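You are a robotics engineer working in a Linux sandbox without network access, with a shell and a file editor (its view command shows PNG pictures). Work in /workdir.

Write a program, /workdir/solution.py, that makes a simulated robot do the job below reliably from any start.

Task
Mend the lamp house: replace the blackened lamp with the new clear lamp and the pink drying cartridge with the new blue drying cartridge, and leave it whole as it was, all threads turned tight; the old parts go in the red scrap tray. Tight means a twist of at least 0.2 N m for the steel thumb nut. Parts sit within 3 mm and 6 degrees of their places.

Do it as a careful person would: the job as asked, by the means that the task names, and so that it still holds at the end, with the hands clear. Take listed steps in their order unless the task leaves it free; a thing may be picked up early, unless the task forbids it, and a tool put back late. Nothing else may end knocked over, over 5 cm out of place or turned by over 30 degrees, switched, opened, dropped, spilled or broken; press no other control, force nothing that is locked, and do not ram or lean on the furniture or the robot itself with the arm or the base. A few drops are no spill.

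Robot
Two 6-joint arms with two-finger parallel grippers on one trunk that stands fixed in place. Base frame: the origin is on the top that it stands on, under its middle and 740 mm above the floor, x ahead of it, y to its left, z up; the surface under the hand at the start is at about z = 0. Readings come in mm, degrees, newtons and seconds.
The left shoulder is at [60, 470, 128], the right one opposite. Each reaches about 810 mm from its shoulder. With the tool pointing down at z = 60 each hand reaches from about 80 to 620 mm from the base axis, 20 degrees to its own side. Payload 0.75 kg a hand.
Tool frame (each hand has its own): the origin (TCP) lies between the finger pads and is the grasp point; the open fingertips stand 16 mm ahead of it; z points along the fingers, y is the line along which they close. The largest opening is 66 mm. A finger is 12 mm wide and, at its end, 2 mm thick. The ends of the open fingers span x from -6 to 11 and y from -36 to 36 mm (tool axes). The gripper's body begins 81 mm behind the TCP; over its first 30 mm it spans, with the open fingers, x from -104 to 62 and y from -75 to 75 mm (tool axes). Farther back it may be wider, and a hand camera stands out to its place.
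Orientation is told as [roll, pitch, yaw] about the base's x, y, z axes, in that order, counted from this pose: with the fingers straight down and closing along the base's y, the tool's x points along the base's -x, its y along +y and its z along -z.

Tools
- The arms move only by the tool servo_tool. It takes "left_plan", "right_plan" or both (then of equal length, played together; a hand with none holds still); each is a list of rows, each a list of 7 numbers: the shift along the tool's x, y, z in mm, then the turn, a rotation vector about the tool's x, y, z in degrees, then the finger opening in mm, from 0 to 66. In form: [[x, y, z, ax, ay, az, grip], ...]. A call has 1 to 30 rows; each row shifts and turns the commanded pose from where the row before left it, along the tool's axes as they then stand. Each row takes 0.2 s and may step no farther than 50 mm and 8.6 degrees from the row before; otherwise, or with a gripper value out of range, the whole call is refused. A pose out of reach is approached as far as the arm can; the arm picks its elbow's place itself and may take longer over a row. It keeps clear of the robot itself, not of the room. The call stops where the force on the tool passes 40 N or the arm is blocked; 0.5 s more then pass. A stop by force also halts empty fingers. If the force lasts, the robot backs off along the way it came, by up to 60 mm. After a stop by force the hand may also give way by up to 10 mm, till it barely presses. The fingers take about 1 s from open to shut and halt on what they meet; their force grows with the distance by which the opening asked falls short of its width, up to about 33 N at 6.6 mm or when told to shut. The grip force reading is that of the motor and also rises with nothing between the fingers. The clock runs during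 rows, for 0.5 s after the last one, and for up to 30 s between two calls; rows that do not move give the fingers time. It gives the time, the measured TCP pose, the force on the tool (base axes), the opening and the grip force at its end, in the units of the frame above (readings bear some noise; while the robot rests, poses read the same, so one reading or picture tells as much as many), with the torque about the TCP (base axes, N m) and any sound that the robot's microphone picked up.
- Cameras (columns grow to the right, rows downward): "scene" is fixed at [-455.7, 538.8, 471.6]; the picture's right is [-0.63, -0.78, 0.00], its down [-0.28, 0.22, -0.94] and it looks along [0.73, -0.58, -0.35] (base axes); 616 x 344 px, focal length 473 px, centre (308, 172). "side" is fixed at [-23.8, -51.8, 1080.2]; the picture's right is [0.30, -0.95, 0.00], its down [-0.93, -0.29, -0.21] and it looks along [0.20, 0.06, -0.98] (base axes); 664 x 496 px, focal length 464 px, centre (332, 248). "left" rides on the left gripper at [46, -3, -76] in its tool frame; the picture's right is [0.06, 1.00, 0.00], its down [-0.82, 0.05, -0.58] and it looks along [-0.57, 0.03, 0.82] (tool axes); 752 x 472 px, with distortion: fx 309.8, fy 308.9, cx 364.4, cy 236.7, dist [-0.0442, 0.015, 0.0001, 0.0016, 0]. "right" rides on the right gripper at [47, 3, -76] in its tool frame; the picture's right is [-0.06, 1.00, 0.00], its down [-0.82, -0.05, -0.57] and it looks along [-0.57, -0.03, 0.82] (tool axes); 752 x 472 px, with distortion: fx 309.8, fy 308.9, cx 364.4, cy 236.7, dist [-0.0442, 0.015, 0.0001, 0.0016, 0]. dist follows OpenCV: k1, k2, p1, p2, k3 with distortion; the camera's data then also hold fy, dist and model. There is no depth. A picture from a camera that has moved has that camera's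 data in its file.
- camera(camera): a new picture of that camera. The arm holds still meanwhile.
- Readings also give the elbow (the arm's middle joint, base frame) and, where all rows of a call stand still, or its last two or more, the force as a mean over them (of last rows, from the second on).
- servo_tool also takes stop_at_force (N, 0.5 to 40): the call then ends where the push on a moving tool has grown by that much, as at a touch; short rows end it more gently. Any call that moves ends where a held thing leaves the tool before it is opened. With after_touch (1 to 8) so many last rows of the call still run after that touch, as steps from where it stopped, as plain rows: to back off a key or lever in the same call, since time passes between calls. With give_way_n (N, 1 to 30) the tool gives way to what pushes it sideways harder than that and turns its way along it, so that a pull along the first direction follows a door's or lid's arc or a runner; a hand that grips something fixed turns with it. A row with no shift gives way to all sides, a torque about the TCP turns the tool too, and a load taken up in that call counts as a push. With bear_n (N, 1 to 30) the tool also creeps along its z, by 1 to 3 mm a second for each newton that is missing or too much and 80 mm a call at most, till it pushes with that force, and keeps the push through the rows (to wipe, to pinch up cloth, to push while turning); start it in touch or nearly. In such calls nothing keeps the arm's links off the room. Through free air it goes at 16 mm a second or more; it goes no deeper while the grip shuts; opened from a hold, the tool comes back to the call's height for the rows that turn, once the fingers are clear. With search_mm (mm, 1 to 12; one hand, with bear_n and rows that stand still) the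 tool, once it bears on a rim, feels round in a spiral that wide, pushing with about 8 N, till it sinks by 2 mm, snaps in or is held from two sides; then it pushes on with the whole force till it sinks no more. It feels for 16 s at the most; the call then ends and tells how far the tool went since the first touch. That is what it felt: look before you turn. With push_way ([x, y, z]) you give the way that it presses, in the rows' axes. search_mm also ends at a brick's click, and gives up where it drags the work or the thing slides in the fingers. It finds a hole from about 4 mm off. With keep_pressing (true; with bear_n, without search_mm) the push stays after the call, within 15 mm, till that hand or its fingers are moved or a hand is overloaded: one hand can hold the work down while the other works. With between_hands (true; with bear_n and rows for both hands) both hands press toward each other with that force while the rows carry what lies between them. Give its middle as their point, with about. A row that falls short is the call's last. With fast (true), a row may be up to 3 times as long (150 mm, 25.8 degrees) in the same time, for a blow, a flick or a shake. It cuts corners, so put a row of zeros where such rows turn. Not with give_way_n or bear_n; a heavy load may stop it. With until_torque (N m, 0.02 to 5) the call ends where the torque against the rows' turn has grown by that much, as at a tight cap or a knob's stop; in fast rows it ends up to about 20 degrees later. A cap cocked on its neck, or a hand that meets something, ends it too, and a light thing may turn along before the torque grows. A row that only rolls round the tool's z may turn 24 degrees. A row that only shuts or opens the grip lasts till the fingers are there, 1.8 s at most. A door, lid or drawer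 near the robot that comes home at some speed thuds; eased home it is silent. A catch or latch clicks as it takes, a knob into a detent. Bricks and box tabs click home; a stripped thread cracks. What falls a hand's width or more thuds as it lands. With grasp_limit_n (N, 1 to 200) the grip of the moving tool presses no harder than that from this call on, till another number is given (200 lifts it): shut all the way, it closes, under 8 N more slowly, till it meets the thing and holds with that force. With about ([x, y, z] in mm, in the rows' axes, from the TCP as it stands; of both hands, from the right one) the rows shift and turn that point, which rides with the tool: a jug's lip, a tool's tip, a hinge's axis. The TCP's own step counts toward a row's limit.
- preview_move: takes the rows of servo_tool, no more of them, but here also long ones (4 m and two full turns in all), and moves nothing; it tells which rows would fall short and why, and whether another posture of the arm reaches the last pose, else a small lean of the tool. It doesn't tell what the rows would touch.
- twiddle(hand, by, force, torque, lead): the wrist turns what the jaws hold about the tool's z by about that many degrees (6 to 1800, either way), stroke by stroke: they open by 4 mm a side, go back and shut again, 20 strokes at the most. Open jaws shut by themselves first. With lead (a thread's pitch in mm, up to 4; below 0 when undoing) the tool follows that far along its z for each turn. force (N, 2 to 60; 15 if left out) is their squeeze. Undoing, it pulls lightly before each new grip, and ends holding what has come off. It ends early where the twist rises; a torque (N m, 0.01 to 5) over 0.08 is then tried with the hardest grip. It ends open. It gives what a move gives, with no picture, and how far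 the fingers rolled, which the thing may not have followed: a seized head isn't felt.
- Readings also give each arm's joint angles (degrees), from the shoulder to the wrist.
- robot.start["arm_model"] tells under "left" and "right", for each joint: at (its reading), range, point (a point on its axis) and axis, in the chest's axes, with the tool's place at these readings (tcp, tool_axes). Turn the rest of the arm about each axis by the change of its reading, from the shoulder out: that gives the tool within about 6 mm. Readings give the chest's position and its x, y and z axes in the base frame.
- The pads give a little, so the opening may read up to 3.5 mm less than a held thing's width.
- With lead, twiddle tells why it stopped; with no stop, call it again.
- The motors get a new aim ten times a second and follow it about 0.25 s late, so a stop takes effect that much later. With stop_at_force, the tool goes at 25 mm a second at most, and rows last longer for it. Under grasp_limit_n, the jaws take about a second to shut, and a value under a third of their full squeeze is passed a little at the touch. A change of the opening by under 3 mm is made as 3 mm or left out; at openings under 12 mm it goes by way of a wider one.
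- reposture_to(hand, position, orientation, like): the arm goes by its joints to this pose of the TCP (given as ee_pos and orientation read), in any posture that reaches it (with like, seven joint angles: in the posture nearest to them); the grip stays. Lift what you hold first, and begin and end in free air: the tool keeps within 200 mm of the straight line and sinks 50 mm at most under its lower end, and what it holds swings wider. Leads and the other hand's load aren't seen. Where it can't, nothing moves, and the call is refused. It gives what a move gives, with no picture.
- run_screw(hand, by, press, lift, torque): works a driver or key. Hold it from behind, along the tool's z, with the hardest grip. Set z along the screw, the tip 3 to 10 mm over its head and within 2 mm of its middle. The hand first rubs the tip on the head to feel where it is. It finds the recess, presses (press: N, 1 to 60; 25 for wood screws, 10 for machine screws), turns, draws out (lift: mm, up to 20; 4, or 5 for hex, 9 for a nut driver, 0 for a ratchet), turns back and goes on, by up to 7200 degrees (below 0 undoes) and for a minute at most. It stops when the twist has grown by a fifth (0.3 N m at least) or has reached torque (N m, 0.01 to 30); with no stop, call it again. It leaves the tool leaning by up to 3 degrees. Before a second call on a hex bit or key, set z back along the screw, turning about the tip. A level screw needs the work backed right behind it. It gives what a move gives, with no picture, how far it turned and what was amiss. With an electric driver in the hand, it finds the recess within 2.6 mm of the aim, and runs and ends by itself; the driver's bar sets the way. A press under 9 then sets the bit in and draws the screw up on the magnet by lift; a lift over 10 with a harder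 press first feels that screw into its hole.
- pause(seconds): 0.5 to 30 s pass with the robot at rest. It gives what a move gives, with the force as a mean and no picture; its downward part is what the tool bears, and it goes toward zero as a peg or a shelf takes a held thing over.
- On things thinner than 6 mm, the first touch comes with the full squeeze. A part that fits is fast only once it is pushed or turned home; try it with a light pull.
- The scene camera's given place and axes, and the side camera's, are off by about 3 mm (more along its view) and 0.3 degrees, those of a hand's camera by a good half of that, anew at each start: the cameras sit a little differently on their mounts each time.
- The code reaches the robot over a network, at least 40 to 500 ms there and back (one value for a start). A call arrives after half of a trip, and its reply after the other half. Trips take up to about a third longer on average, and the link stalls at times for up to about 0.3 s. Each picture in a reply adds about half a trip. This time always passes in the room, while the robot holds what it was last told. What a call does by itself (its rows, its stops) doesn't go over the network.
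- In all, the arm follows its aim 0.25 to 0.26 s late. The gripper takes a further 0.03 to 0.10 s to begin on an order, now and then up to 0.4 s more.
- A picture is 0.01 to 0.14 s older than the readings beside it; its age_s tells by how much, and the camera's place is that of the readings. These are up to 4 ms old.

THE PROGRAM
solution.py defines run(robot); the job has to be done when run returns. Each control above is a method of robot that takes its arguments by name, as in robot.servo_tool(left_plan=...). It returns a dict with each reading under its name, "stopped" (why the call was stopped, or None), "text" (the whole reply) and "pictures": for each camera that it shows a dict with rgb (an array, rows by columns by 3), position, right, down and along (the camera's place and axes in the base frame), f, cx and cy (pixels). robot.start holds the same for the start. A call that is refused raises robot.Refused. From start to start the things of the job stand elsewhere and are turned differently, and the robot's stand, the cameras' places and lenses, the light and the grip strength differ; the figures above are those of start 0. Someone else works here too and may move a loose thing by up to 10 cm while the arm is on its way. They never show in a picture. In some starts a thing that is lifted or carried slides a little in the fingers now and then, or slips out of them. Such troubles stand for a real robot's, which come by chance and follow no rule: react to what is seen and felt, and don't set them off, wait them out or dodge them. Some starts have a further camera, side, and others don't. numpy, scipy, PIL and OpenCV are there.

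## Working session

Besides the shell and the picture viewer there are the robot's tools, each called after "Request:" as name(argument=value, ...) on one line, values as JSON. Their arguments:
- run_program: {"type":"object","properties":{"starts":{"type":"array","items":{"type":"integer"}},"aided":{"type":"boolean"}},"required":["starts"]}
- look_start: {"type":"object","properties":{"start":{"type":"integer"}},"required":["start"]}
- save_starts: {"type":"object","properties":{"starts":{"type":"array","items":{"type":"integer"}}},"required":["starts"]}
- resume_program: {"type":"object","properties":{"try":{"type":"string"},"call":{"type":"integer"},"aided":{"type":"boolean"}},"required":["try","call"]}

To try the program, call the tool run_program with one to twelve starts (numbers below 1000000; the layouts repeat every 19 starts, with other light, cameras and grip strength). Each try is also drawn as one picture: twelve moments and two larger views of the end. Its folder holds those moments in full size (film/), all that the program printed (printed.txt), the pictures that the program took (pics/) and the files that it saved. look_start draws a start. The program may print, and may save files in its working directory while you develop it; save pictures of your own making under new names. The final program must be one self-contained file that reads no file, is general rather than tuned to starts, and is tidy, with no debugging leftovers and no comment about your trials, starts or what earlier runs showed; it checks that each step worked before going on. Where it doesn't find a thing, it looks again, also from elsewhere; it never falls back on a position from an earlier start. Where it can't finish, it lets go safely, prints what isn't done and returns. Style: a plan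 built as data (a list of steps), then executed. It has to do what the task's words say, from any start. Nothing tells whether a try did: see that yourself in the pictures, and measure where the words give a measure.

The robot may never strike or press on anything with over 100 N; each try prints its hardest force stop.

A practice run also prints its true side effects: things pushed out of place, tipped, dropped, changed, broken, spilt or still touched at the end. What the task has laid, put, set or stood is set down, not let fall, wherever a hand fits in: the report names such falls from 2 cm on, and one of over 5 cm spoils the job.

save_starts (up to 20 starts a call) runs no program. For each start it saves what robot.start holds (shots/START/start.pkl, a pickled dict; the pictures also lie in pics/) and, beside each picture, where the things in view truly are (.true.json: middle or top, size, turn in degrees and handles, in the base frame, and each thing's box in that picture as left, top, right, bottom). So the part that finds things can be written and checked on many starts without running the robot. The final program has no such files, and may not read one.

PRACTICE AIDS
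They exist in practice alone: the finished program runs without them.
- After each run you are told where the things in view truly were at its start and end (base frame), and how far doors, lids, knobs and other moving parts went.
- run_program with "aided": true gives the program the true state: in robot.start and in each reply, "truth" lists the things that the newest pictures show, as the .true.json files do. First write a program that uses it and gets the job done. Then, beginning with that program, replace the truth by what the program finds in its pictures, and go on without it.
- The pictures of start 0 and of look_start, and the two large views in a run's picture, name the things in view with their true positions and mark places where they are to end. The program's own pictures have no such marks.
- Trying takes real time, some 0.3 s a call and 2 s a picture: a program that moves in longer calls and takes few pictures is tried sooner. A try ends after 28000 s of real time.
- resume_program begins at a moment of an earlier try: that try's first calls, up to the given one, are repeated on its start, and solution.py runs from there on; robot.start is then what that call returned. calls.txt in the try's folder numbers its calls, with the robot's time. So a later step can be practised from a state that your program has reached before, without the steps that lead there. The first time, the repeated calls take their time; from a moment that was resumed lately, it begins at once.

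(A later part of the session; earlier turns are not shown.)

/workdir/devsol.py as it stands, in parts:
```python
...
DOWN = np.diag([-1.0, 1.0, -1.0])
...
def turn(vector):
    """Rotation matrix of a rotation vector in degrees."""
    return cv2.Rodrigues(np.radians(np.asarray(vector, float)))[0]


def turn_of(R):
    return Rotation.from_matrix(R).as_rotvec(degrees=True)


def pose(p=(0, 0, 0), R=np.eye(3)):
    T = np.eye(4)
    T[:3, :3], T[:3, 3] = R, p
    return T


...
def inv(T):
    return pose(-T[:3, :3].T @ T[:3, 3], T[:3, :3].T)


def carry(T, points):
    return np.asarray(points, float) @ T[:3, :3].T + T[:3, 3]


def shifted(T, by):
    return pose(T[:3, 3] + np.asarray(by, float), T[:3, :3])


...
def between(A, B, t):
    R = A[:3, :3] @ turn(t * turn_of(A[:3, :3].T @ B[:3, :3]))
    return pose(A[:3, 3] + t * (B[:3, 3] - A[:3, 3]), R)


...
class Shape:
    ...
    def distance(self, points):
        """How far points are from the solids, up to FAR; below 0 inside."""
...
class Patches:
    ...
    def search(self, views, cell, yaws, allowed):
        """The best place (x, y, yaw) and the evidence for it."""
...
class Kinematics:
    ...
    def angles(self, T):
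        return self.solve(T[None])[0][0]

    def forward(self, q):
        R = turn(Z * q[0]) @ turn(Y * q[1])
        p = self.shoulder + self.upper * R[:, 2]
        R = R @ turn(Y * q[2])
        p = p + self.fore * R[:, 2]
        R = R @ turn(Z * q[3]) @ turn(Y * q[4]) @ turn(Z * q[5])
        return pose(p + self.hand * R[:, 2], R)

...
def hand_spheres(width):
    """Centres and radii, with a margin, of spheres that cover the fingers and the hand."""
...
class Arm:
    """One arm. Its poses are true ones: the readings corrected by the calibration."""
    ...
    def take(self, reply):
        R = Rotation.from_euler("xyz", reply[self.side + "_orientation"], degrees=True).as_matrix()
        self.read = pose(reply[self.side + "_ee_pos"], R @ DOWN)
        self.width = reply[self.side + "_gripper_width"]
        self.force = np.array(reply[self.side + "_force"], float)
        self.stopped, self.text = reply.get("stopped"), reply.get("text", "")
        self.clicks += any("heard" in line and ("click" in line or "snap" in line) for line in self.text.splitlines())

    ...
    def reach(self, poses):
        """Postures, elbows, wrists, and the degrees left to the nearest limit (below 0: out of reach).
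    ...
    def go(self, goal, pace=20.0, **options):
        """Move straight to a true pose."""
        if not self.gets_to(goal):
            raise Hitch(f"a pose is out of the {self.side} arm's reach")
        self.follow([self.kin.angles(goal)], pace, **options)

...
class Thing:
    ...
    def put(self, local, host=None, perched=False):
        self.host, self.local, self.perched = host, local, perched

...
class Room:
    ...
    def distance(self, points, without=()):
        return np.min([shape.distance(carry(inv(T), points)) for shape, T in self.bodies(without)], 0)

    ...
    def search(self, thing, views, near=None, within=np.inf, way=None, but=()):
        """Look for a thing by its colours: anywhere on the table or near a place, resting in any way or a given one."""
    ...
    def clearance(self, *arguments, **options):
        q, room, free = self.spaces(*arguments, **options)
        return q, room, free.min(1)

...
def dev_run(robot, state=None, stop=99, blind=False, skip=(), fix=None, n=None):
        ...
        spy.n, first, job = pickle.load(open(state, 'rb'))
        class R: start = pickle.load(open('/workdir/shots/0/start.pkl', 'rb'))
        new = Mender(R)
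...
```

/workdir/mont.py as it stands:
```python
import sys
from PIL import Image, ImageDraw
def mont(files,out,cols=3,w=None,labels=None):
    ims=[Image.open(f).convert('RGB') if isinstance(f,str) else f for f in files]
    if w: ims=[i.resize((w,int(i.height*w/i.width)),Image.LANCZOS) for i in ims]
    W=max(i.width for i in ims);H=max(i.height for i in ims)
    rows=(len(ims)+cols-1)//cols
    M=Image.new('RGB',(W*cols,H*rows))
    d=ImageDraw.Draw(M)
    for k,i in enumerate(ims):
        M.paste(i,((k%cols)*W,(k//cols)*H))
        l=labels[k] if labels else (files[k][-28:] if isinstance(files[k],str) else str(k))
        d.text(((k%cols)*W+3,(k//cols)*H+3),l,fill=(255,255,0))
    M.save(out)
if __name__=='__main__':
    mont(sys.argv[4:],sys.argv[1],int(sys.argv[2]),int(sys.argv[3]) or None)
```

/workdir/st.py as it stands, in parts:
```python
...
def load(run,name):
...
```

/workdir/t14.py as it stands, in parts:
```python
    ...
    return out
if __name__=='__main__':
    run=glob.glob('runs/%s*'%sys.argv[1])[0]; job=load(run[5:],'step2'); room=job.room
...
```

View /workdir/runs/068_start150/film.png

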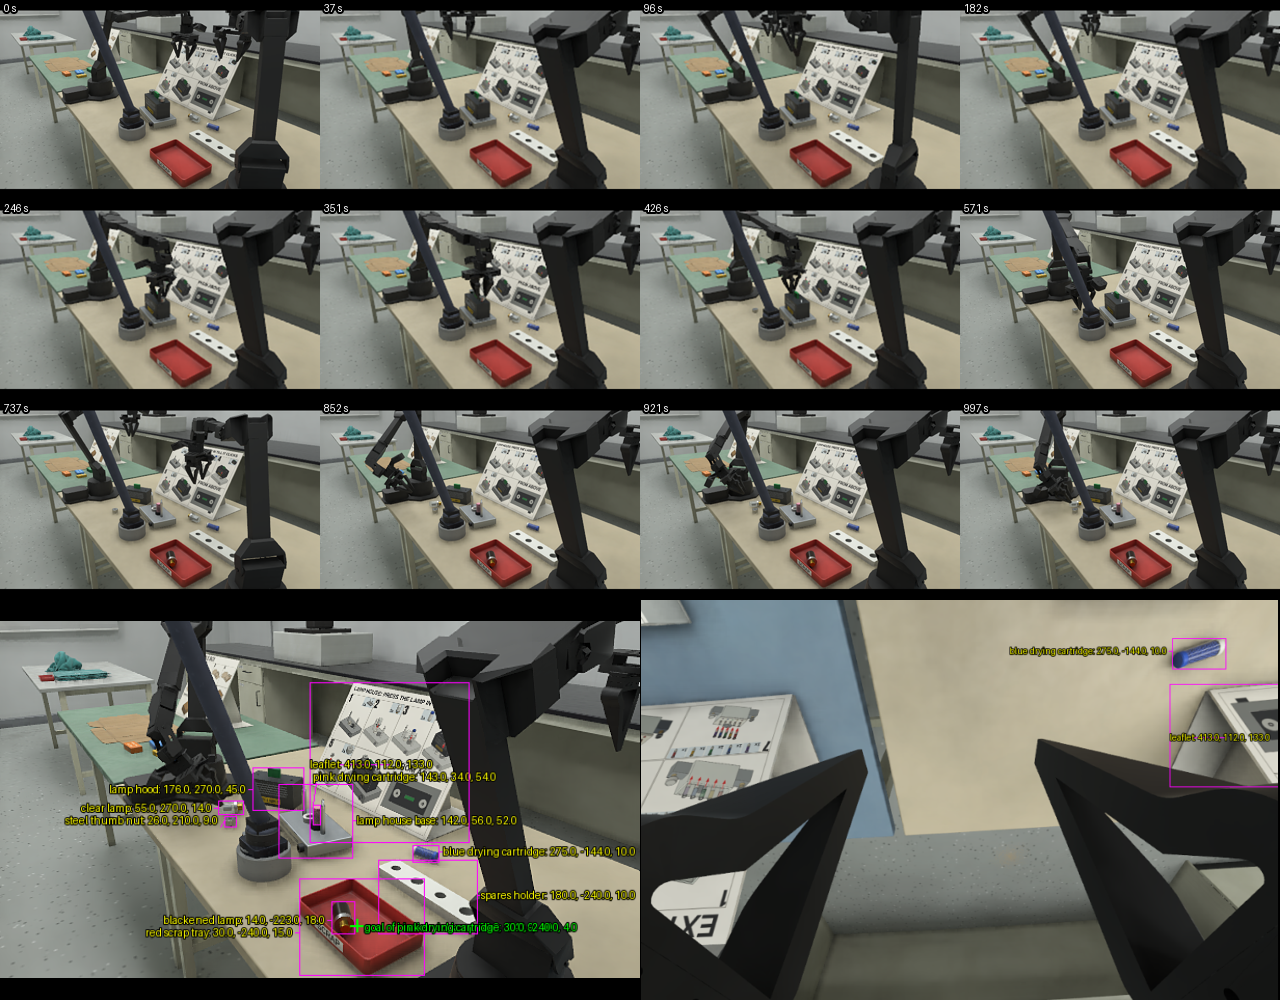

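```bash
cd /workdir && L=runs/068_start151/log.txt; n=$(grep -n "STEP 6" $L | cut -d: -f1); tail -n +$n $L | grep -v "stroke\| miss \|refit lamp house" | sed 's/  */ /g' | grep -v "refit thumb nut fit 0.[0-4]\|search thumb nut . None\|search thumb nut .*\] \(-\|0.[0-3]\)" | cut -c1-150 | head -120
cat > solution.py <<'E'
import sys
sys.path.insert(0,'/workdir')
from devsol import *
def run(robot):
    st=pickle.load(open('/workdir/runs/068_start150/state_299_step10.pkl','rb')) if 0 else None
    class R: start=robot.start
    s=pickle.load(open('/workdir/shots/17/start.pkl','rb'))
    class Q: start=s
    a=Arm(Q,'left'); a.take(robot.start); print(a.read[:3,3],a.q)
    for d in (20,40,65):
        out=robot.preview_move(left_plan=[[0,0,d,0,0,0,37]])
        print({k:v for k,v in out.items() if k!='pictures'})
E
```

```text
[147|175] STEP 6 take off a thumb nut cpu 60 wall 558
[149|177] plan thumb nut left g0 c0.0->[ 0. 180. 0.] 4.43
[152|180] approach 6.20 6.94
[159|187] grip thumb nut 24.50
[168|196] grip thumb nut 24.80
[176|205] grip thumb nut 24.20
[185|215] grip thumb nut 24.20
[192|223] grip thumb nut 24.20
[205|237] grip thumb nut 24.20
[207|237] tug 2.01 p[169.3 172.3 126.2] w24.2 F[ 3.7 -10.5 -8.1] M[-0.19, -0.03, -0.05] 
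[216|248] grip thumb nut 24.50
[219|253] in hand thumb nut fit 0.75/76 [ 0.2 0.1 -1.1] [-0. -2.7 0. ] @[167.8 171.2 138.6] T:err[-5.2 0.9 1.1] tilt 2.5/3
[220|253] ! heard: thud stopped in row 17 (left hand): the held thing left the tool
[220|253] short 89.84 [ 0.3 -0.7 3.1]
[220|253] HITCH the left arm was stopped: stopped in row 17 (left hand): the held thing left the tool; the commanded pose is now the measured one
[224|258] search thumb nut 0 [309.4 136.9 281.9] 1.34
[226|260] search thumb nut 0 [308.6 145.8 55.6] 0.78
[226|260] search thumb nut 1 [307.8 142.7 131.9] 0.83
[226|260] search thumb nut 2 [308.6 145.8 235.6] 0.78
[226|260] search thumb nut 0 [295.1 245.2 58.3] 0.71
[226|260] refit thumb nut fit 0.59/61 [-8.3 -7.1 -1. ] [ 0. -0. 0.] @[305.5 248.6 18. ] T:err[329.5 6.6 0.5] tilt 180.0/0
[226|260] search thumb nut 1 [294.7 246.4 270. ] 0.80
[226|260] search thumb nut 2 [297.1 240.3 136.1] 0.76
[226|260] refit thumb nut fit 0.57/58 [ 0.9 -11.5 -1. ] [0. 0. 0.] @[305.7 248. 18. ] T:err[329.7 6. 0.5] tilt 180.0/0
[226|260] search thumb nut 0 [305.7 169.7 329. ] 0.68
[226|260] search thumb nut 1 [307.4 115.2 40.8] 0.76
[226|260] search thumb nut 2 [305.7 169.7 329. ] 0.68
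[229|263] search thumb nut 0 [305.3 171.6 319.6] 0.74
[229|263] search thumb nut 1 [306.6 156.9 267.2] 0.71
[229|263] search thumb nut 2 [305.3 171.6 319.6] 0.74
[229|263] search thumb nut 0 [299.7 211.7 140.7] 0.72
[229|263] search thumb nut 1 [299.9 204.8 276.5] 0.70
[229|263] search thumb nut 2 [299.7 211.7 140.7] 0.72
[229|263] search thumb nut 0 [319.4 49.9 61.5] 0.71
[229|263] search thumb nut 1 [317.1 67.3 106.8] 0.71
[229|263] search thumb nut 2 [319.4 49.9 61.5] 0.71
[232|266] search thumb nut 0 [310. 129.7 323.1] 0.78
[232|266] refit thumb nut fit 0.52/55 [-21.6 -11.4 -0.7] [-0. 0. 0.] @[320.4 107.6 17.7] T:err[316.4 48.6 0.2] tilt 180.0/0
[232|266] search thumb nut 1 [315.3 86.1 43.7] 0.83
[232|266] search thumb nut 2 [310. 129.7 143.1] 0.78
[232|266] refit thumb nut fit 0.51/54 [21.4 10.5 -0.7] [ 0. -0. 0.] @[320.8 108.5 17.7] T:err[316.8 49.5 0.2] tilt 180.0/0
[232|266] search thumb nut 0 [305.6 169.4 329.4] 0.81
[232|266] search thumb nut 1 [305. 172.3 235. ] 0.83
[232|266] search thumb nut 2 [305.6 169.4 329.4] 0.81
[232|266] search thumb nut 0 [324.8 3.2 50. ] 0.82
[232|266] search thumb nut 1 [325. 0. 320.] 0.83
[232|266] search thumb nut 2 [324.8 3.2 50. ] 0.82
[232|266] refit thumb nut fit 0.50/96 [18.6 4.2 4. ] [16.5 2.2 -0.1] @[223.9 185.3 109. ] T:err[218.8 124.1 91.8] tilt 163.3/0
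[232|266] refit thumb nut fit 0.50/96 [-10.8 -5.4 -19.9] [-0.6 -0. 0. ] @[210.1 184.8 97.9] T:err[214.1 122.9 88.9] tilt 90.0/0
[235|270] search thumb nut 0 [290.7 305.7 151.4] 0.78
[235|270] search thumb nut 1 [290.6 304.4 309.4] 0.83
[235|270] search thumb nut 2 [290.7 305.7 331.4] 0.78
[235|270] search thumb nut 0 [295.5 262.5 139.4] 0.77
[235|270] refit thumb nut fit 0.62/60 [18.4 5.3 -0.8] [ 0. -0. 0.] @[306. 246.5 17.8] T:err[330. 4.5 0.3] tilt 180.0/0
[235|270] search thumb nut 1 [295.2 264.8 321.7] 0.82
[235|270] search thumb nut 2 [299.8 223.2 130. ] 0.77
[235|270] refit thumb nut fit 0.62/57 [-13.2 -19.6 -0.5] [0. 0. 0.] @[306.3 245.8 17.5] T:err[330.3 3.8 -0. ] tilt 180.0/0
[235|270] search thumb nut 0 [302.6 199.9 317.2] 0.77
[235|270] refit thumb nut fit 0.51/47 [ 6. 17. -0.3] [-0. 0. 0.] @[309.8 216.5 17.3] T:err[333.8 -25.5 -0.2] tilt 180.0/0
[235|270] search thumb nut 1 [302.5 198.3 123. ] 0.80
[235|270] search thumb nut 2 [302.6 199.9 317.2] 0.77
[235|270] refit thumb nut fit 0.51/47 [ 6. 17. -0.3] [-0. 0. 0.] @[309.8 216.5 17.3] T:err[333.8 -25.5 -0.2] tilt 180.0/0
[238|273] search thumb nut 0 [-141.5 161. 316.9] 0.73
[238|273] search thumb nut 1 [ -0.5 54.8 233.7] 0.81
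[238|273] refit thumb nut fit 0.52/98 [-0.2 4. -5.4] [ 8.6 -0. -0. ] @[ 4.6 68.4 12.5] T:err[-3.4 1.9 3.5] tilt 90.0/0
[238|273] search thumb nut 2 [-141.5 161. 136.9] 0.73
[238|273] search thumb nut 0 [-140.5 135. 318. ] 0.66
[238|273] search thumb nut 1 [-143. 119.4 318.1] 0.65
[238|273] search thumb nut 2 [-140.5 135. 138. ] 0.66
[238|273] search thumb nut 0 [-140. -145. 220.] 0.62
[238|273] search thumb nut 1 [-144.2 12.8 299.9] 0.62
[238|273] search thumb nut 2 [-140. -145. 40.] 0.62
[238|273] refit thumb nut fit 0.64/50 [ 5.3 -7.8 11.1] [ 5.8 -1.7 -0.1] @[ 167.4 -237.8 37. ] T:err[ 155. -297.7 27.7] tilt 91.7/0
[238|273] refit thumb nut fit 0.54/105 [ 2.1 -1.5 -3.5] [ 16.7 -14.3 0. ] @[ 143.3 -123.6 39.5] T:err[ 136.7 -180.7 22.6] tilt 157.9/0
[238|273] refit thumb nut fit 0.54/105 [ 2.1 -1.5 -3.5] [ 16.7 -14.3 0. ] @[ 143.3 -123.6 39.5] T:err[ 136.7 -180.7 22.6] tilt 157.9/0
[240|275] plan thumb nut right g45 c0.5->[240. 90. 0.] 6.49
[245|280] search thumb nut 1 [ 148.9 -257.8 103.1] 0.41
[245|280] HITCH the thumb nut is not where it was
[247|282] search thumb nut 0 [335.9 -94.2 63.2] 1.40
[250|285] search thumb nut 0 [335.5 -91.8 166. ] 0.83
[250|285] search thumb nut 1 [333.9 -87.2 271.6] 0.83
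[250|285] search thumb nut 2 [335.5 -91.8 86. ] 0.83
[250|285] search thumb nut 0 [329.5 -62. 242.1] 0.77
[250|285] search thumb nut 1 [327.1 -65.4 270.8] 0.80
[250|285] search thumb nut 2 [331.5 -63.2 149.8] 0.78
[250|285] search thumb nut 0 [360. -95. 20.] 0.58
[250|285] search thumb nut 1 [358.5 -94.8 121.4] 0.61
[250|285] refit thumb nut fit 0.53/68 [ -0.7 -13.5 15.7] [-2.2 -0. -0. ] @[343.2 -95.7 12. ] T:err[ 335. -147.2 3. ] tilt 90.0/0
[250|285] search thumb nut 2 [360. -95. 200.] 0.58
[250|285] refit thumb nut fit 0.50/88 [ 2.7 6.9 -1.1] [-5.5 -8.7 -0.1] @[160.5 148. 94.9] T:err[156.5 87.5 94.2] tilt 10.3/0
[250|285] refit thumb nut fit 0.51/90 [ 5.7 -4.8 -0.9] [-6.6 7.7 -0.1] @[160.5 147.5 95.1] T:err[156.5 87. 94.4] tilt 10.2/0
[253|288] search thumb nut 0 [334.1 -87.3 139.2] 0.79
[253|288] search thumb nut 1 [334. -85.3 88.2] 0.80
[253|288] refit thumb nut fit 0.59/90 [ -0. 8.3 -10.1] [12.7 0. -0. ] @[ 341.8 -104.1 12.7] T:err[ 336.2 -154.7 3.7] tilt 90.0/0
[253|288] search thumb nut 2 [334.1 -87.3 139.2] 0.79
[253|288] search thumb nut 0 [330.2 -50.2 321.7] 0.74
[253|288] search thumb nut 1 [ 564.8 -166. 66.4] 0.76
[253|288] search thumb nut 2 [330.2 -50.2 321.7] 0.74
[253|288] search thumb nut 0 [448.1 -78. 149. ] 0.72
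[253|288] search thumb nut 1 [325.4 -7. 97.4] 0.70
[253|288] search thumb nut 2 [448.1 -78. 329. ] 0.72
[256|292] search thumb nut 1 [ 150.3 -207.4 328.8] 0.41
[259|295] search thumb nut 0 [334.6 -83.6 272.1] 0.80
[259|295] search thumb nut 1 [334. -84.1 267.9] 0.83
[259|295] search thumb nut 2 [334.6 -83.6 92.1] 0.80
[259|295] search thumb nut 0 [330. -55. 100.] 0.72
[259|295] search thumb nut 1 [328.6 -43.5 253.9] 0.78
[259|295] search thumb nut 2 [330. -55. 280.] 0.72
[259|295] search thumb nut 0 [375.7 -87.1 234.1] 0.62
[259|295] search thumb nut 1 [369.1 -92. 124.2] 0.73
[259|295] refit thumb nut fit 0.54/39 [ 0.2 -13. 23.5] [-3.1 0. 0. ] @[349.9 -86.9 12.9] T:err[ 341.5 -138.7 3.9] tilt 90.0/0
[259|295] search thumb nut 2 [375.7 -87.1 54.1] 0.62
[262|298] search thumb nut 0 [328.7 -44.2 58.6] 0.83
[262|298] search thumb nut 1 [329.8 -44.3 151.2] 0.83
[262|298] search thumb nut 2 [328.7 -44.2 58.6] 0.83
[262|298] search thumb nut 0 [325.3 -1.2 48.7] 0.83
[262|298] search thumb nut 1 [324.2 -16. 56.9] 0.83
[262|298] search thumb nut 2 [325.3 -1.2 48.7] 0.83
[262|298] search thumb nut 0 [331.5 -67. 240.2] 0.83
[262|298] search thumb nut 1 [321.1 23.5 51.8] 0.83
```

Request:
resume_program(try="runs/068_start150", call=343, aided=true)

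```text
start 150: the program ran to its end; ended at 822 s after 3 calls; force stops 0; side effects: none; picture: runs/069_start150/film.png
truly, at the start (base frame, mm): lamp house base middle [142.0, 55.0, 52.0], turned -100.0 degrees; lamp hood middle [147.0, 54.0, 75.0], turned -100.0 degrees; blue drying cartridge middle [275.0, -144.0, 10.0], turned 106.0 degrees; clear lamp middle [262.0, -52.0, 14.0], turned 1.0 degrees; steel thumb nut middle [155.0, 101.0, 104.0], turned -100.0 degrees; steel thumb nut middle [138.0, 7.0, 104.0], turned -100.0 degrees; lamp scrap top [30.0, -240.0, 4.0], turned -90.0 degrees; leaflet middle [413.0, 112.0, 133.0], turned -88.0 degrees; spares holder middle [180.0, -240.0, 10.0], turned -90.0 degrees; red scrap tray middle [30.0, -240.0, 15.0], turned -90.0 degrees
truly, at the end (base frame, mm): lamp house base middle [142.0, 56.0, 52.0], turned -100.0 degrees; lamp hood middle [176.0, 270.0, 45.0], turned -59.0 degrees; blue drying cartridge middle [275.0, -144.0, 10.0], turned 106.0 degrees; clear lamp middle [55.0, 270.0, 14.0], turned -128.0 degrees; steel thumb nut middle [26.0, 120.0, 9.0], turned -125.0 degrees; steel thumb nut middle [26.0, 210.0, 9.0], turned -170.0 degrees; blackened lamp middle [14.0, -223.0, 18.0], turned 153.0 degrees; pink drying cartridge middle [143.0, 34.0, 54.0], turned -100.0 degrees; lamp scrap top [30.0, -240.0, 4.0], turned -90.0 degrees; spares holder middle [180.0, -240.0, 10.0], turned -90.0 degrees; leaflet middle [413.0, 112.0, 133.0], turned -88.0 degrees; red scrap tray middle [30.0, -240.0, 15.0], turned -90.0 degrees
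0, 210.0, 9.0], 'size': [26.0, 26.0, 17.0], 'yaw': -170.0, 'tilt': 0, 'foot_top_z': [0.0, 17.0]}, {'name': 'lamp scrap', 'top': [30.0, -240.0, 4.0], 'size': [164.0, 104.0], 'yaw': -90.0}, {'name': 'spares holder', 'centre': [180.0, -240.0, 10.0], 'size': [201.0, 48.0, 19.0], 'yaw': -90.0, 'tilt': 0, 'foot_top_z': [0.0, 19.0]}, {'name': 'leaflet', 'centre': [413.0, 112.0, 133.0], 'size': [420.0, 193.0, 265.0], 'yaw': -88.0, 'tilt': 0, 'foot_top_z': [0.0, 265.0]}, {'name': 'red scrap tray', 'centre': [30.0, -240.0, 15.0], 'size': [170.0, 110.0, 30.0], 'yaw': -90.0, 'tilt': 0, 'foot_top_z': [0.0, 30.0]}]}
{'stopped': None, 'text': "left hand would fall short: row 1 (row 1: the arm would meet the robot's body; short by 58.0 mm and 0.0 degrees; no clear posture reaches the last pose from here; it does with the tool turned by [21.0, 13.0, 17.0] degrees about the base axes)", 'left hand would fall short': "row 1 (row 1: the arm would meet the robot's body; short by 58.0 mm and 0.0 degrees; no clear posture reaches the last pose from here; it does with the tool turned by [21.0, 13.0, 17.0] degrees about the base axes)", 'truth': [{'name': 'lamp house base', 'centre': [142.0, 56.0, 52.0], 'size': [170.0, 110.0, 105.0], 'yaw': -100.0, 'tilt': 0, 'foot_top_z': [0.0, 105.0]}, {'name': 'lamp hood', 'centre': [176.0, 270.0, 45.0], 'size': [130.0, 58.0, 90.0], 'yaw': -59.0, 'tilt': 0, 'foot_top_z': [0.0, 90.0]}, {'name': 'blue drying cartridge', 'centre': [275.0, -144.0, 10.0], 'size': [20.0, 20.0, 48.0], 'yaw': 106.0, 'tilt': 90, 'foot_top_z': [0.0, 20.0]}, {'name': 'clear lamp', 'centre': [55.0, 270.0, 14.0], 'size': [30.0, 30.0, 56.0], 'yaw': -128.0, 'tilt': 92, 'foot_top_z': [-4.0, 33.0]}, {'name': 'steel thumb nut', 'centre': [26.0, 120.0, 9.0], 'size': [26.0, 26.0, 17.0], 'yaw':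 -125.0, 'tilt': 0, 'foot_top_z': [0.0, 17.0]}, {'name': 'steel thumb nut', 'centre': [26.0, 210.0, 9.0], 'size': [26.0, 26.0, 17.0], 'yaw': -170.0, 'tilt': 0, 'foot_top_z': [0.0, 17.0]}, {'name': 'lamp scrap', 'top': [30.0, -240.0, 4.0], 'size': [164.0, 104.0], 'yaw': -90.0}, {'name': 'spares holder', 'centre': [180.0, -240.0, 10.0], 'size': [201.0, 48.0, 19.0], 'yaw': -90.0, 'tilt': 0, 'foot_top_z': [0.0, 19.0]}, {'name': 'leaflet', 'centre': [413.0, 112.0, 133.0], 'size': [420.0, 193.0, 265.0], 'yaw': -88.0, 'tilt': 0, 'foot_top_z': [0.0, 265.0]}, {'name': 'red scrap tray', 'centre': [30.0, -240.0, 15.0], 'size': [170.0, 110.0, 30.0], 'yaw': -90.0, 'tilt': 0, 'foot_top_z': [0.0, 30.0]}]}
```

```bash
cd /workdir && L=runs/068_start151/log.txt; sed 's/  */ /g' $L | awk '/STEP 6/{p=1} p' | grep "HITCH\|plan\|refit thumb nut fit" | awk '/HITCH|plan/{print; next} {if (match($0,/T:err\[ ?-?[0-9]\.[0-9]? ?-? ?-?[0-9]\./)) print}' | cut -c1-150 | tail -n +8 | head -50; P=runs/068_start151/pics; ls $P/*.png | xargs -n1 basename | awk -F_ '$1>=255' | tr '\n' ' ' | cut -c1-900; python3 mont.py v/b.png 2 700 $P/258_side.png $P/273_*.png $P/266_*.png $P/270_*.png
```

```text
[303|343] HITCH the thumb nut is not to be seen
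[338|380] refit thumb nut fit 0.47/75 [-0.1 2.6 0.8] [-1.3 0. -0. ] @[-0. 48.2 12.6] T:err[-3.3 -2.4 3.6] tilt 90.0/0
[362|406] HITCH the thumb nut is not to be seen
[370|414] plan thumb nut None inf
[370|414] plan thumb nut None inf
[370|414] plan thumb nut None inf
[373|417] HITCH there is no way to carry the thumb nut there
[375|419] plan thumb nut None inf
[375|419] plan thumb nut None inf
[375|419] plan thumb nut None inf
[378|422] HITCH there is no way to carry the thumb nut there
[380|424] plan thumb nut None inf
[380|424] plan thumb nut None inf
[380|424] plan thumb nut None inf
[382|426] HITCH the thumb nut is not where it was
[418|464] refit thumb nut fit 0.48/93 [-0.6 0.7 -5.4] [8.7 0. 0. ] @[-0.4 69.7 12.1] T:err[-3.6 2.3 3.1] tilt 90.0/0
[440|487] HITCH the thumb nut is not to be seen
257_scene.png 258_side.png 260_left.png 263_left.png 266_left.png 270_left.png 273_left.png 274_scene.png 275_side.png 280_right.png 281_scene.png 282_side.png 285_right.png 288_right.png 292_right.png 295_right.png 298_right.png 301_right.png 305_right.png 308_right.png 311_right.png 317_left.png 321_right.png 326_left.png 329_left.png 332_left.png 335_left.png 339_left.png 343_left.png 344_scene.png 345_side.png 349_right.png 352_right.png 355_right.png 359_right.png 362_right.png 365_right.png 368_right.png 372_right.png 375_right.png 380_left.png 385_right.png 389_left.png 392_left.png 395_left.png 399_left.png 402_left.png 406_left.png 407_scene.png 408_side.png 412_right.png 413_scene.png 414_side.png 417_right.png 418_scene.png 419_side.png 422_right.png 423_scene.png 424_side.png 426_right.png 427_scene.png 428_side.png 430_right.png 434_left.png 438_right.png 441_right.png 445_r
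```

View /workdir/v/b.png

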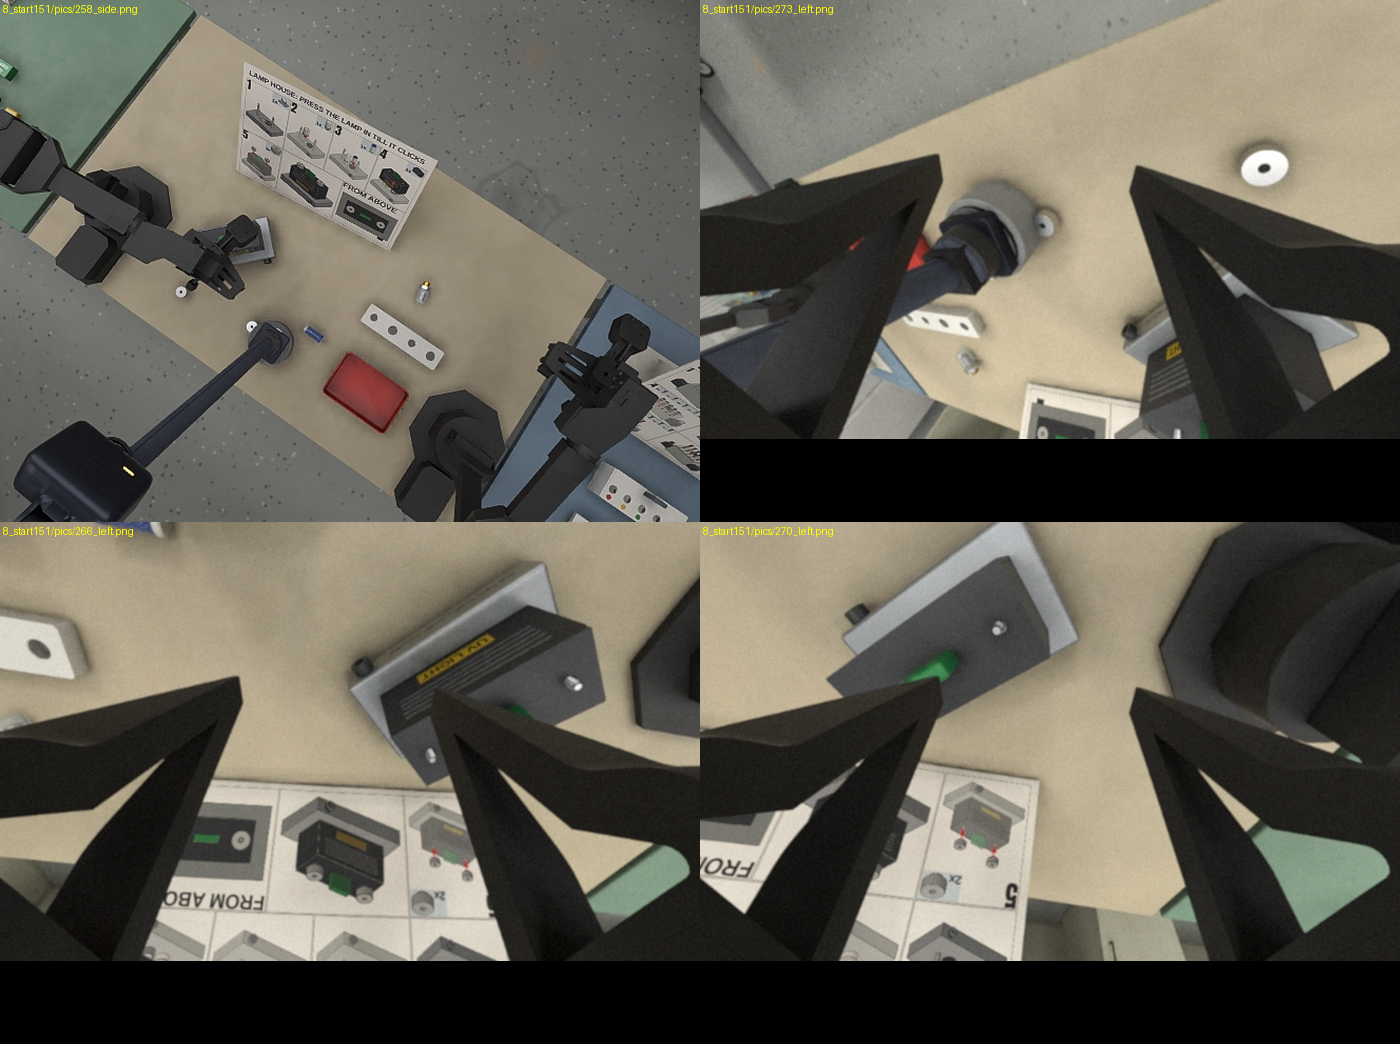

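```bash
cd /workdir && cat > probe.py <<'E'
import sys
sys.path.insert(0,'/workdir')
from devsol import *
def run(robot):
    arms=[Arm(robot,s) for s in ('left','right')]; room=Room(arms)
    for t in room.things: t.put(None)
    rng=np.random.default_rng(int(arms[0].read[0,3]*10)%1000); out=[]; t0=time.time()
    for a in arms: a.go(a.home,30)
    while len(out)<900 and time.time()-t0<900:
        a=arms[len(out)%2]; kind=len(out)//2%2
        c=a.kin.shoulder*(1,1,0) if kind==0 else np.zeros(3)
        ang=rng.uniform(0,360); u=turn(Z*ang)[0]
        p=c+u*rng.uniform(100,330 if kind==0 else 220)+Z*rng.uniform(10,200)*rng.uniform(0.2,1)
        if abs(p[1])>480 or p[0]<-160: continue
        R=turn(Z*rng.uniform(0,360))@turn(Y*rng.uniform(0,62))@turn(Z*rng.uniform(0,360))@DOWN
        w=float(rng.choice([0,28,37,66]))
        poses=np.array([pose(p-u*6*k,R) for k in range(20)])
        q,_,_,rm=a.reach(poses); told=q
        lim=np.minimum.reduce([np.minimum(q-a.kin.range[:,0],a.kin.range[:,1]-q).min(1)-3,q[:,2]-10,q[:,4]-12,112-np.abs(q[:,3])])
        if lim.min()<0 or np.abs(np.diff(q,axis=0)).max()>30: continue
        fr=room.clearance(a,poses[:1],w)[2][0]
        if fr<25 or rm[0]<0: continue
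        sp=hand_spheres(w); pts=carry(poses[-1],sp[:,:3])
        if (room.distance(pts)-sp[:,3]).min()>15 and rm[-1]>0: continue
        up=a.kin.angles(shifted(poses[0],Z*130+u*30)); q0=a.kin.angles(a.aim)
        if a.reach(shifted(poses[0],Z*130+u*30))[3][0]<0: continue
        chain=[a.aim]+[a.kin.forward(x) for x in np.linspace(q0,up,9)[1:]]+[between(a.kin.forward(up),poses[0],0.5)]+list(poses)
        rows=[[float(v) for v in (*s[:3,3],*turn_of(s[:3,:3]),w)] for s in (inv(x)@y for x,y in zip(chain,chain[1:]))]
        try: txt=robot.preview_move(**{a.side+'_plan':rows})['text']
        except robot.Refused as e: txt='REFUSED '+str(e)
        out.append((a.side,kind,w,poses,txt))
    pickle.dump(out,open('probe.pkl','wb'))
    print(len(out),time.time()-t0)
    for o in out[:4]: print(o[4][:250])
E
cp probe.py solution.py
```

```text
(no output)
```

Request:
run_program(starts=[0,7], aided=true)

```text
start 0: the program ran to its end; ended at 234 s after 902 calls; force stops 0; side effects: none; picture: runs/070_start0/film.png
truly, at the start (base frame, mm): lamp house base middle [140.0, 173.0, 52.0], turned -88.0 degrees; lamp hood middle [145.0, 173.0, 75.0], turned -88.0 degrees; blue drying cartridge middle [168.0, -30.0, 10.0], turned 14.0 degrees; clear lamp middle [237.0, -293.0, 14.0], turned 1.0 degrees; steel thumb nut middle [144.0, 221.0, 104.0], turned -88.0 degrees; steel thumb nut middle [147.0, 125.0, 104.0], turned -88.0 degrees; lamp scrap top [30.0, -240.0, 4.0], turned -90.0 degrees; leaflet middle [405.0, 113.0, 133.0], turned -78.0 degrees; spares holder middle [189.0, -295.0, 10.0], turned -63.0 degrees; leaflet middle [389.0, -890.0, 133.0], turned -90.0 degrees
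truly, at the end (base frame, mm): lamp house base middle [140.0, 173.0, 52.0], turned -88.0 degrees; lamp hood middle [145.0, 173.0, 75.0], turned -88.0 degrees; blue drying cartridge middle [168.0, -30.0, 10.0], turned 14.0 degrees; clear lamp middle [237.0, -293.0, 14.0], turned 1.0 degrees; steel thumb nut middle [144.0, 221.0, 104.0], turned -88.0 degrees; steel thumb nut middle [147.0, 125.0, 104.0], turned -88.0 degrees; lamp scrap top [30.0, -240.0, 4.0], turned -90.0 degrees; spares holder middle [189.0, -295.0, 10.0], turned -63.0 degrees; leaflet middle [405.0, 113.0, 133.0], turned -78.0 degrees; red scrap tray middle [30.0, -240.0, 15.0], turned -90.0 degrees
900 253.17775344848633
every row is in reach
every row is in reach
left hand would fall short: row 25, 26, 27, 28, 29 (row 25: the arm would meet the robot's body; short by 9.0 mm and 0.0 degrees; no clear posture reaches the last pose from here)
right hand would fall short: row 22, 23, 24, 25, 26, 27, 28, 29 (row 22: the arm would meet the robot's body; short by 7.0 mm and 0.0 degrees; no clear posture reaches the last pose from here)

start 7: the program ran to its end; ended at 137 s after 902 calls; force stops 0; side effects: none; picture: runs/070_start7/film.png
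truly, at the start (base frame, mm): lamp house base middle [28.0, -171.0, 52.0], turned 73.0 degrees; lamp hood middle [24.0, -170.0, 75.0], turned 73.0 degrees; blue drying cartridge middle [117.0, 8.0, 10.0], turned -109.0 degrees; clear lamp middle [-109.0, 11.0, 14.0], turned -116.0 degrees; steel thumb nut middle [10.0, -216.0, 104.0], turned 73.0 degrees; steel thumb nut middle [38.0, -124.0, 104.0], turned 73.0 degrees; lamp scrap top [70.0, 240.0, 4.0], turned 90.0 degrees
truly, at the end (base frame, mm): lamp house base middle [28.0, -171.0, 52.0], turned 73.0 degrees; lamp hood middle [24.0, -170.0, 75.0], turned 73.0 degrees; blue drying cartridge middle [117.0, 8.0, 10.0], turned -109.0 degrees; clear lamp middle [-109.0, 11.0, 14.0], turned -116.0 degrees; steel thumb nut middle [10.0, -216.0, 104.0], turned 73.0 degrees; steel thumb nut middle [38.0, -124.0, 104.0], turned 73.0 degrees; lamp scrap top [70.0, 240.0, 4.0], turned 90.0 degrees; red scrap tray middle [70.0, 240.0, 15.0], turned 90.0 degrees
900 208.11616110801697
left hand would fall short: row 14, 15, 16, 17, 18, 19, 20, 21, 22, 23, 24, 25, 26, 27, 28, 29 (row 14: the arm would meet the robot's body; short by 4.0 mm and 0.0 degrees; no clear posture reaches the last pose from here)
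right hand would fall short: row 26, 27, 28, 29 (row 26: the arm would meet the robot's body; short by 7.0 mm and 0.0 degrees; no clear posture reaches the last pose from here; it does with the tool turned by [14.0, 22.0, 14.0] degrees about the base
left hand would fall short: row 18, 19, 20, 21, 22, 23, 24, 25, 26, 27, 28, 29 (row 18: the arm would meet the robot's body; short by 7.0 mm and 0.0 degrees; no clear posture reaches the last pose from here)
right hand would fall short: row 24, 25, 26, 27, 28, 29 (row 24: the arm would meet the robot's body; short by 6.0 mm and 0.0 degrees; no clear posture reaches the last pose from here)
```

```bash
cd /workdir && cat > t25.py <<'E'
import sys,re,collections
sys.path.insert(0,'/workdir')
from devsol import *
class Q: start=pickle.load(open('/workdir/shots/0/start.pkl','rb'))
arms={s:Arm(Q,s) for s in ('left','right')}; room=Room(list(arms.values()))
for t in room.things: t.put(None)
data=sum((pickle.load(open('/workdir/runs/070_start%d/probe.pkl'%s,'rb')) for s in (0,7)),[])
B=[];OK=[];c=collections.Counter()
for side,kind,w,poses,txt in data:
    m=re.search(r'\(row (\d+): ([^;]*); short by ([\d.]+)',txt)
    if not m: c[txt[:30]]+=1; OK.append((side,kind,w,poses[-1])); continue
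    r=int(m.group(1))-10; c[m.group(2),r>0]+=1
    if r>0 and 'body' in m.group(2): B.append((side,kind,w,poses[r-1],poses[r],float(m.group(3))))
if __name__=='__main__':
    print(c)
    for kind in (0,1):
        rows=[]
        for side,k,w,A,Bd,sh in B:
            if k!=kind: continue
            a=arms[side]; q,el,wr,rm=a.reach(Bd); sp=hand_spheres(w); pts=carry(Bd,sp[:,:3]); d=room.distance(pts)-sp[:,3]; i=d.argmin()
            fr=room.clearance(a,[Bd],w)[2][0]
            rows.append((fr if rm[0]>0 else -50,d[i],rm[0],*sp[i,:3],*(pts[i]*(1,1 if side=='left' else -1,1)),q[0,2],w))
        rows=np.array(rows); print(kind,len(rows),np.percentile(rows[:,0],[5,25,50,75,90,95,100]))
        print(rows[np.argsort(-rows[:,0])][:25].round())
E
python3 t25.py
```

```text
Counter({("the arm would meet the robot's body", True): 1357, 'every row is in reach': 358, ("the arm would meet the robot's body", False): 76, ('joint 6 at its end (1 is at the shoulder)', False): 9})
0 703 [-50.  -13.5   6.4  17.6  27.4  31.9  35. ]
[[  35.   37.   29.   23.   63.  -93.  -27.  379.  127.  134.   28.]
 [  35.   38.   24.   -1.   20.   15.  -77.  387.   80.  132.   37.]
 [  35.   43.   15.    0.    0. -130. -114.  357.  208.  130.    0.]
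 [  35.   37.   37.    8.    2.   15.  112.  352.   51.  126.    0.]
 [  35.   38.   34.   18.   54.  -36.   49.  358.  122.  129.   28.]
 [  35.   43.   32.    0.    0. -130.   16.  299.  219.  130.    0.]
 [  35.   43.   34.    0.    0. -130.  247.  402.  188.  129.    0.]
 [  35.   38.   23.   23.   63.  -93.  -56.  418.  153.  140.    0.]
 [  35.   41.   34.  -20.  -54.  -36.   58.  355.  141.  125.   28.]
 [  35.   39.   32.   18.   54.  -36.   -8.  379.  137.  130.   28.]
 [  35.   43.   32.    8.  -35.   15.   15.  365.   91.  126.   66.]
 [  35.   40.   32.  -23.   63.  -93.   18.  368.  193.  131.    0.]
 [  35.   40.   38.   18.   72.  -36.   42.  358.  134.  125.   66.]
 [  35.   39.   37.   -1.   15.   15.  173.  420.   57.  126.   28.]
 [  35.   38.   35.   -1.  -20.   15.   53.  349.   56.  128.   37.]
 [  35.   40.   25.  -20.   54.  -36.   22.  362.  127.  128.   28.]
 [  35.   36.   21.  -23.  -63.  -93.  -73.  393.  108.  130.    0.]
 [  35.   39.   30.    8.  -35.   15.   29.  364.   90.  120.   66.]
 [  35.   43.   20.    0.    0. -130.   27.  243.  163.  123.   37.]
 [  35.   42.   34.    8.  -15.   15.  160.  390.   59.  122.   28.]
 [  35.   39.   34.    8.    2.   15.  -22.  354.   42.  124.    0.]
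 [  35.   43.   32.    0.    0. -130.  142.  284.  139.  131.    0.]
 [  35.   36.   38.   -1.  -15.   15.  121.  364.   54.  125.   28.]
 [  35.   40.   15.   -1.  -16.   15.  146.  400.   67.  128.   28.]
 [  34.   34.   33.    8.   -2.   15.  124.  387.   82.  129.    0.]]
1 654 [-24.7 -17.5 -12.   -3.9   3.2   8.8  24.9]
[[ 25.  25.   9.   8.  -2.  15.  13.  58.  72. 115.   0.]
 [ 24.  24.  24.   8.  -2.  15. -12.  74.  49. 117.   0.]
 [ 20.  20.  22.  -1.   2.  15.  -1.  53.  76. 120.   0.]
 [ 20.  20.  21. -20.  40. -36.  -9.  53. 100. 113.   0.]
 [ 19.  19.  11. -20.  54. -36. -10.  54.  94. 123.  28.]
 [ 18.  18.  38.  18.  40. -36.  51.  -4. 104.  81.   0.]
 [ 18.  18.  11.  18. -40. -36.  12.  31. 163. 107.   0.]
 [ 17.  17.   8. -20. -40. -36.  -6.  53.  79. 119.   0.]
 [ 15.  15.  30.   3. -40. -36.  56. -26.  88.  63.   0.]
 [ 14.  14.  36.  -1.  -2.  15.  17.  25. 133.  96.   0.]
 [ 13.  13.  23.  18.  40. -36.  49.  35.  99.  97.   0.]
 [ 13.  13.  20.  -1.  16.  15.  35.  54.  39. 101.  28.]
 [ 12.  12.  32.  14.  14. -14. -29.  41. 168. 111.   0.]
 [ 12.  12.  46.  10.  -7.   4. -13.  39. 154.  98.   0.]
 [ 12.  12.  21. -20. -40. -36.  50.   7.  97.  72.   0.]
 [ 12.  12.  14.  -1.  16.  15.  11.  62.  44. 115.  28.]
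 [ 12.  12.  47.   3. -14. -14.  47.  41.  90.  86.   0.]
 [ 11.  11.  21. -20. -54. -36. -36.  47.  92. 110.  28.]
 [ 11.  11.  40.  18. -40. -36. -32.  47.  91.  87.   0.]
 [ 11.  11.   4.  -1.  -2.  15. -15.  38. 118. 120.   0.]
 [ 11.  11.  20. -20.  58. -36. -36.  46.  89. 112.  37.]
 [ 10.  10.  48.   3.  -2.  15.  26.  13. 115.  79.   0.]
 [ 10.  10.  15.   3.  54. -36.  -7.  57.  57. 118.  28.]
 [ 10.  10.  14.   3. -40. -36.  49.  35.  92. 102.   0.]
 [ 10.  10.  36.  -1. -16.  15.  -4.  43.  71. 111.  28.]]
```

```bash
cd /workdir && cat > t26.py <<'E'
from t25 import *
from scipy.optimize import least_squares
def mids(kind):
    out=[];W=[]
    for side,k,w,A,Bd,sh in B:
        if k==kind: out.append(between(A,Bd,0.5)); W.append((w,1 if side=='left' else -1))
    return np.array(out),np.array(W)
def sph(x):
    s=x.reshape(-1,4); return np.vstack([s,s*(1,-1,1,1)])
def pts(T,s): return s[:,:3]@T[:,:3,:3].transpose(0,2,1)+T[:,None,:3,3]
T0,W0=mids(0); T1,W1=mids(1)
def dbase(p,W,b):
    return np.hypot(np.hypot(p[...,0]-60,p[...,1]-470*W[:,1:2]),np.maximum(p[...,2]-b[1],0))-b[0]
def dmast(p,b):
    a=np.array([b[0],0,b[1]]); u=turn(Y*b[2])[:,2]
    t=np.maximum((p-a)@u,0); d1=np.linalg.norm(p-a-t[...,None]*u,axis=-1)-b[3]
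    d2=np.hypot(np.hypot(p[...,0],p[...,1]),np.maximum(p[...,2]-b[5],0))-b[4]
    return np.minimum(d1,d2)
s0=np.array([(3,30,5,12),(0,50,-40,20),(0,60,-93,22),(54,0,-86,19),(-84,0,-122,32),(0,0,-150,47),(0,0,-200,47)],float)
def res(x):
    s=sph(x[8:])
    return np.r_[(dbase(pts(T0,s),W0,x[:2])-s[:,3]).min(1),(dmast(pts(T1,s),x[2:8])-s[:,3]).min(1),0.05*(x-x0)]
x0=np.r_[85,140,3,71,-18,26,45,50,s0.ravel()]
r=least_squares(res,x0,loss='soft_l1',f_scale=3); x=r.x
print(x[:8]);print(x[8:].reshape(-1,4)); e=res(x)
e0,e1=e[:len(T0)],e[len(T0):len(T0)+len(T1)]
for ee,W in ((e0,W0),(e1,W1)):
    print(np.percentile(ee,[0,1,5,25,50,75,95,99,100]),[(w,np.median(ee[W[:,0]==w]).round(1)) for w in (0,28,37,66)])
s=sph(x[8:]); P=pts(T0,s); i=(dbase(P,W0,x[:2])-s[:,3]).argmin(1)
for k in np.argsort(-e0)[:12]:
    a=arms['left' if W0[k,1]>0 else 'right']; print(e0[k].round(),i[k]%7,P[k,i[k]].round(),T0[k,:3,3].round(),a.kin.angles(T0[k]).round(),a.reach(T0[k])[3])
E
python3 t26.py
```

```text
[111.1  23.4   7.1  71.6 -19.1  10.6  44.4  28.5]
[[   2.7   33.3    2.5   18.1]
 [  -1.2   37.   -27.3   31.2]
 [  -1.7   46.9  -80.1   39.5]
 [  49.2    2.8  -90.4   19.3]
 [ -94.7   -8.2 -117.    26.3]
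 [  -1.2   -0.  -157.3   48.4]
 [ -26.8    0.6 -181.    26.2]]
[-28.1 -23.1 -15.5  -5.8   0.    5.2  21.8  50.5  86.9] [(0, np.float64(-1.2)), (28, np.float64(0.1)), (37, np.float64(-0.1)), (66, np.float64(0.5))]
[-16.4  -9.5  -6.5  -2.7   0.    2.5   6.8  12.2  37.1] [(0, np.float64(0.4)), (28, np.float64(0.2)), (37, np.float64(-0.1)), (66, np.float64(-0.3))]
87.0 3 [ -86. -393.  165.] [-129. -359.   78.] [158.  -9. 130. -11.  57.   4.] [13.3]
71.0 1 [-121. -392.  105.] [-117. -356.   78.] [147.  -9. 130.   0.  59. 156.] [15.4]
62.0 0 [-55. 322.  60.] [-81. 344.  57.] [-145.   -4.  131.    7.   62.  -13.] [26.3]
60.0 3 [ -63. -374.  132.] [ -98. -345.   40.] [141.  -4. 134.   1.  52.   4.] [28.8]
55.0 1 [-80. 342.  80.] [-106.  337.   42.] [-161.    4.  130.   24.   60.  -81.] [10.2]
54.0 1 [ -91. -352.   66.] [ -92. -310.   47.] [156.   8. 126. -27.  65. 155.] [15.3]
51.0 0 [ -91. -378.   57.] [-115. -365.   38.] [159.  24. 113. -10.  83. -77.] [12.]
51.0 0 [ -99. -397.   64.] [ -97. -368.   48.] [140.  24. 114.   6.  88. -41.] [30.7]
50.0 2 [ -52. -403.  176.] [-128. -390.  124.] [143. -32. 138.  17.  53.  61.] [24.5]
49.0 1 [ -97. -388.   96.] [-101. -350.   70.] [134. -19. 140.  12.  48. -50.] [23.1]
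48.0 1 [-92. 388. 104.] [-81. 359.  69.] [-131.  -10.  133.  -11.   64. -146.] [16.]
48.0 0 [ -80. -362.   34.] [ -78. -329.   42.] [155.  18. 121. -21.  77.  -0.] [16.1]
```

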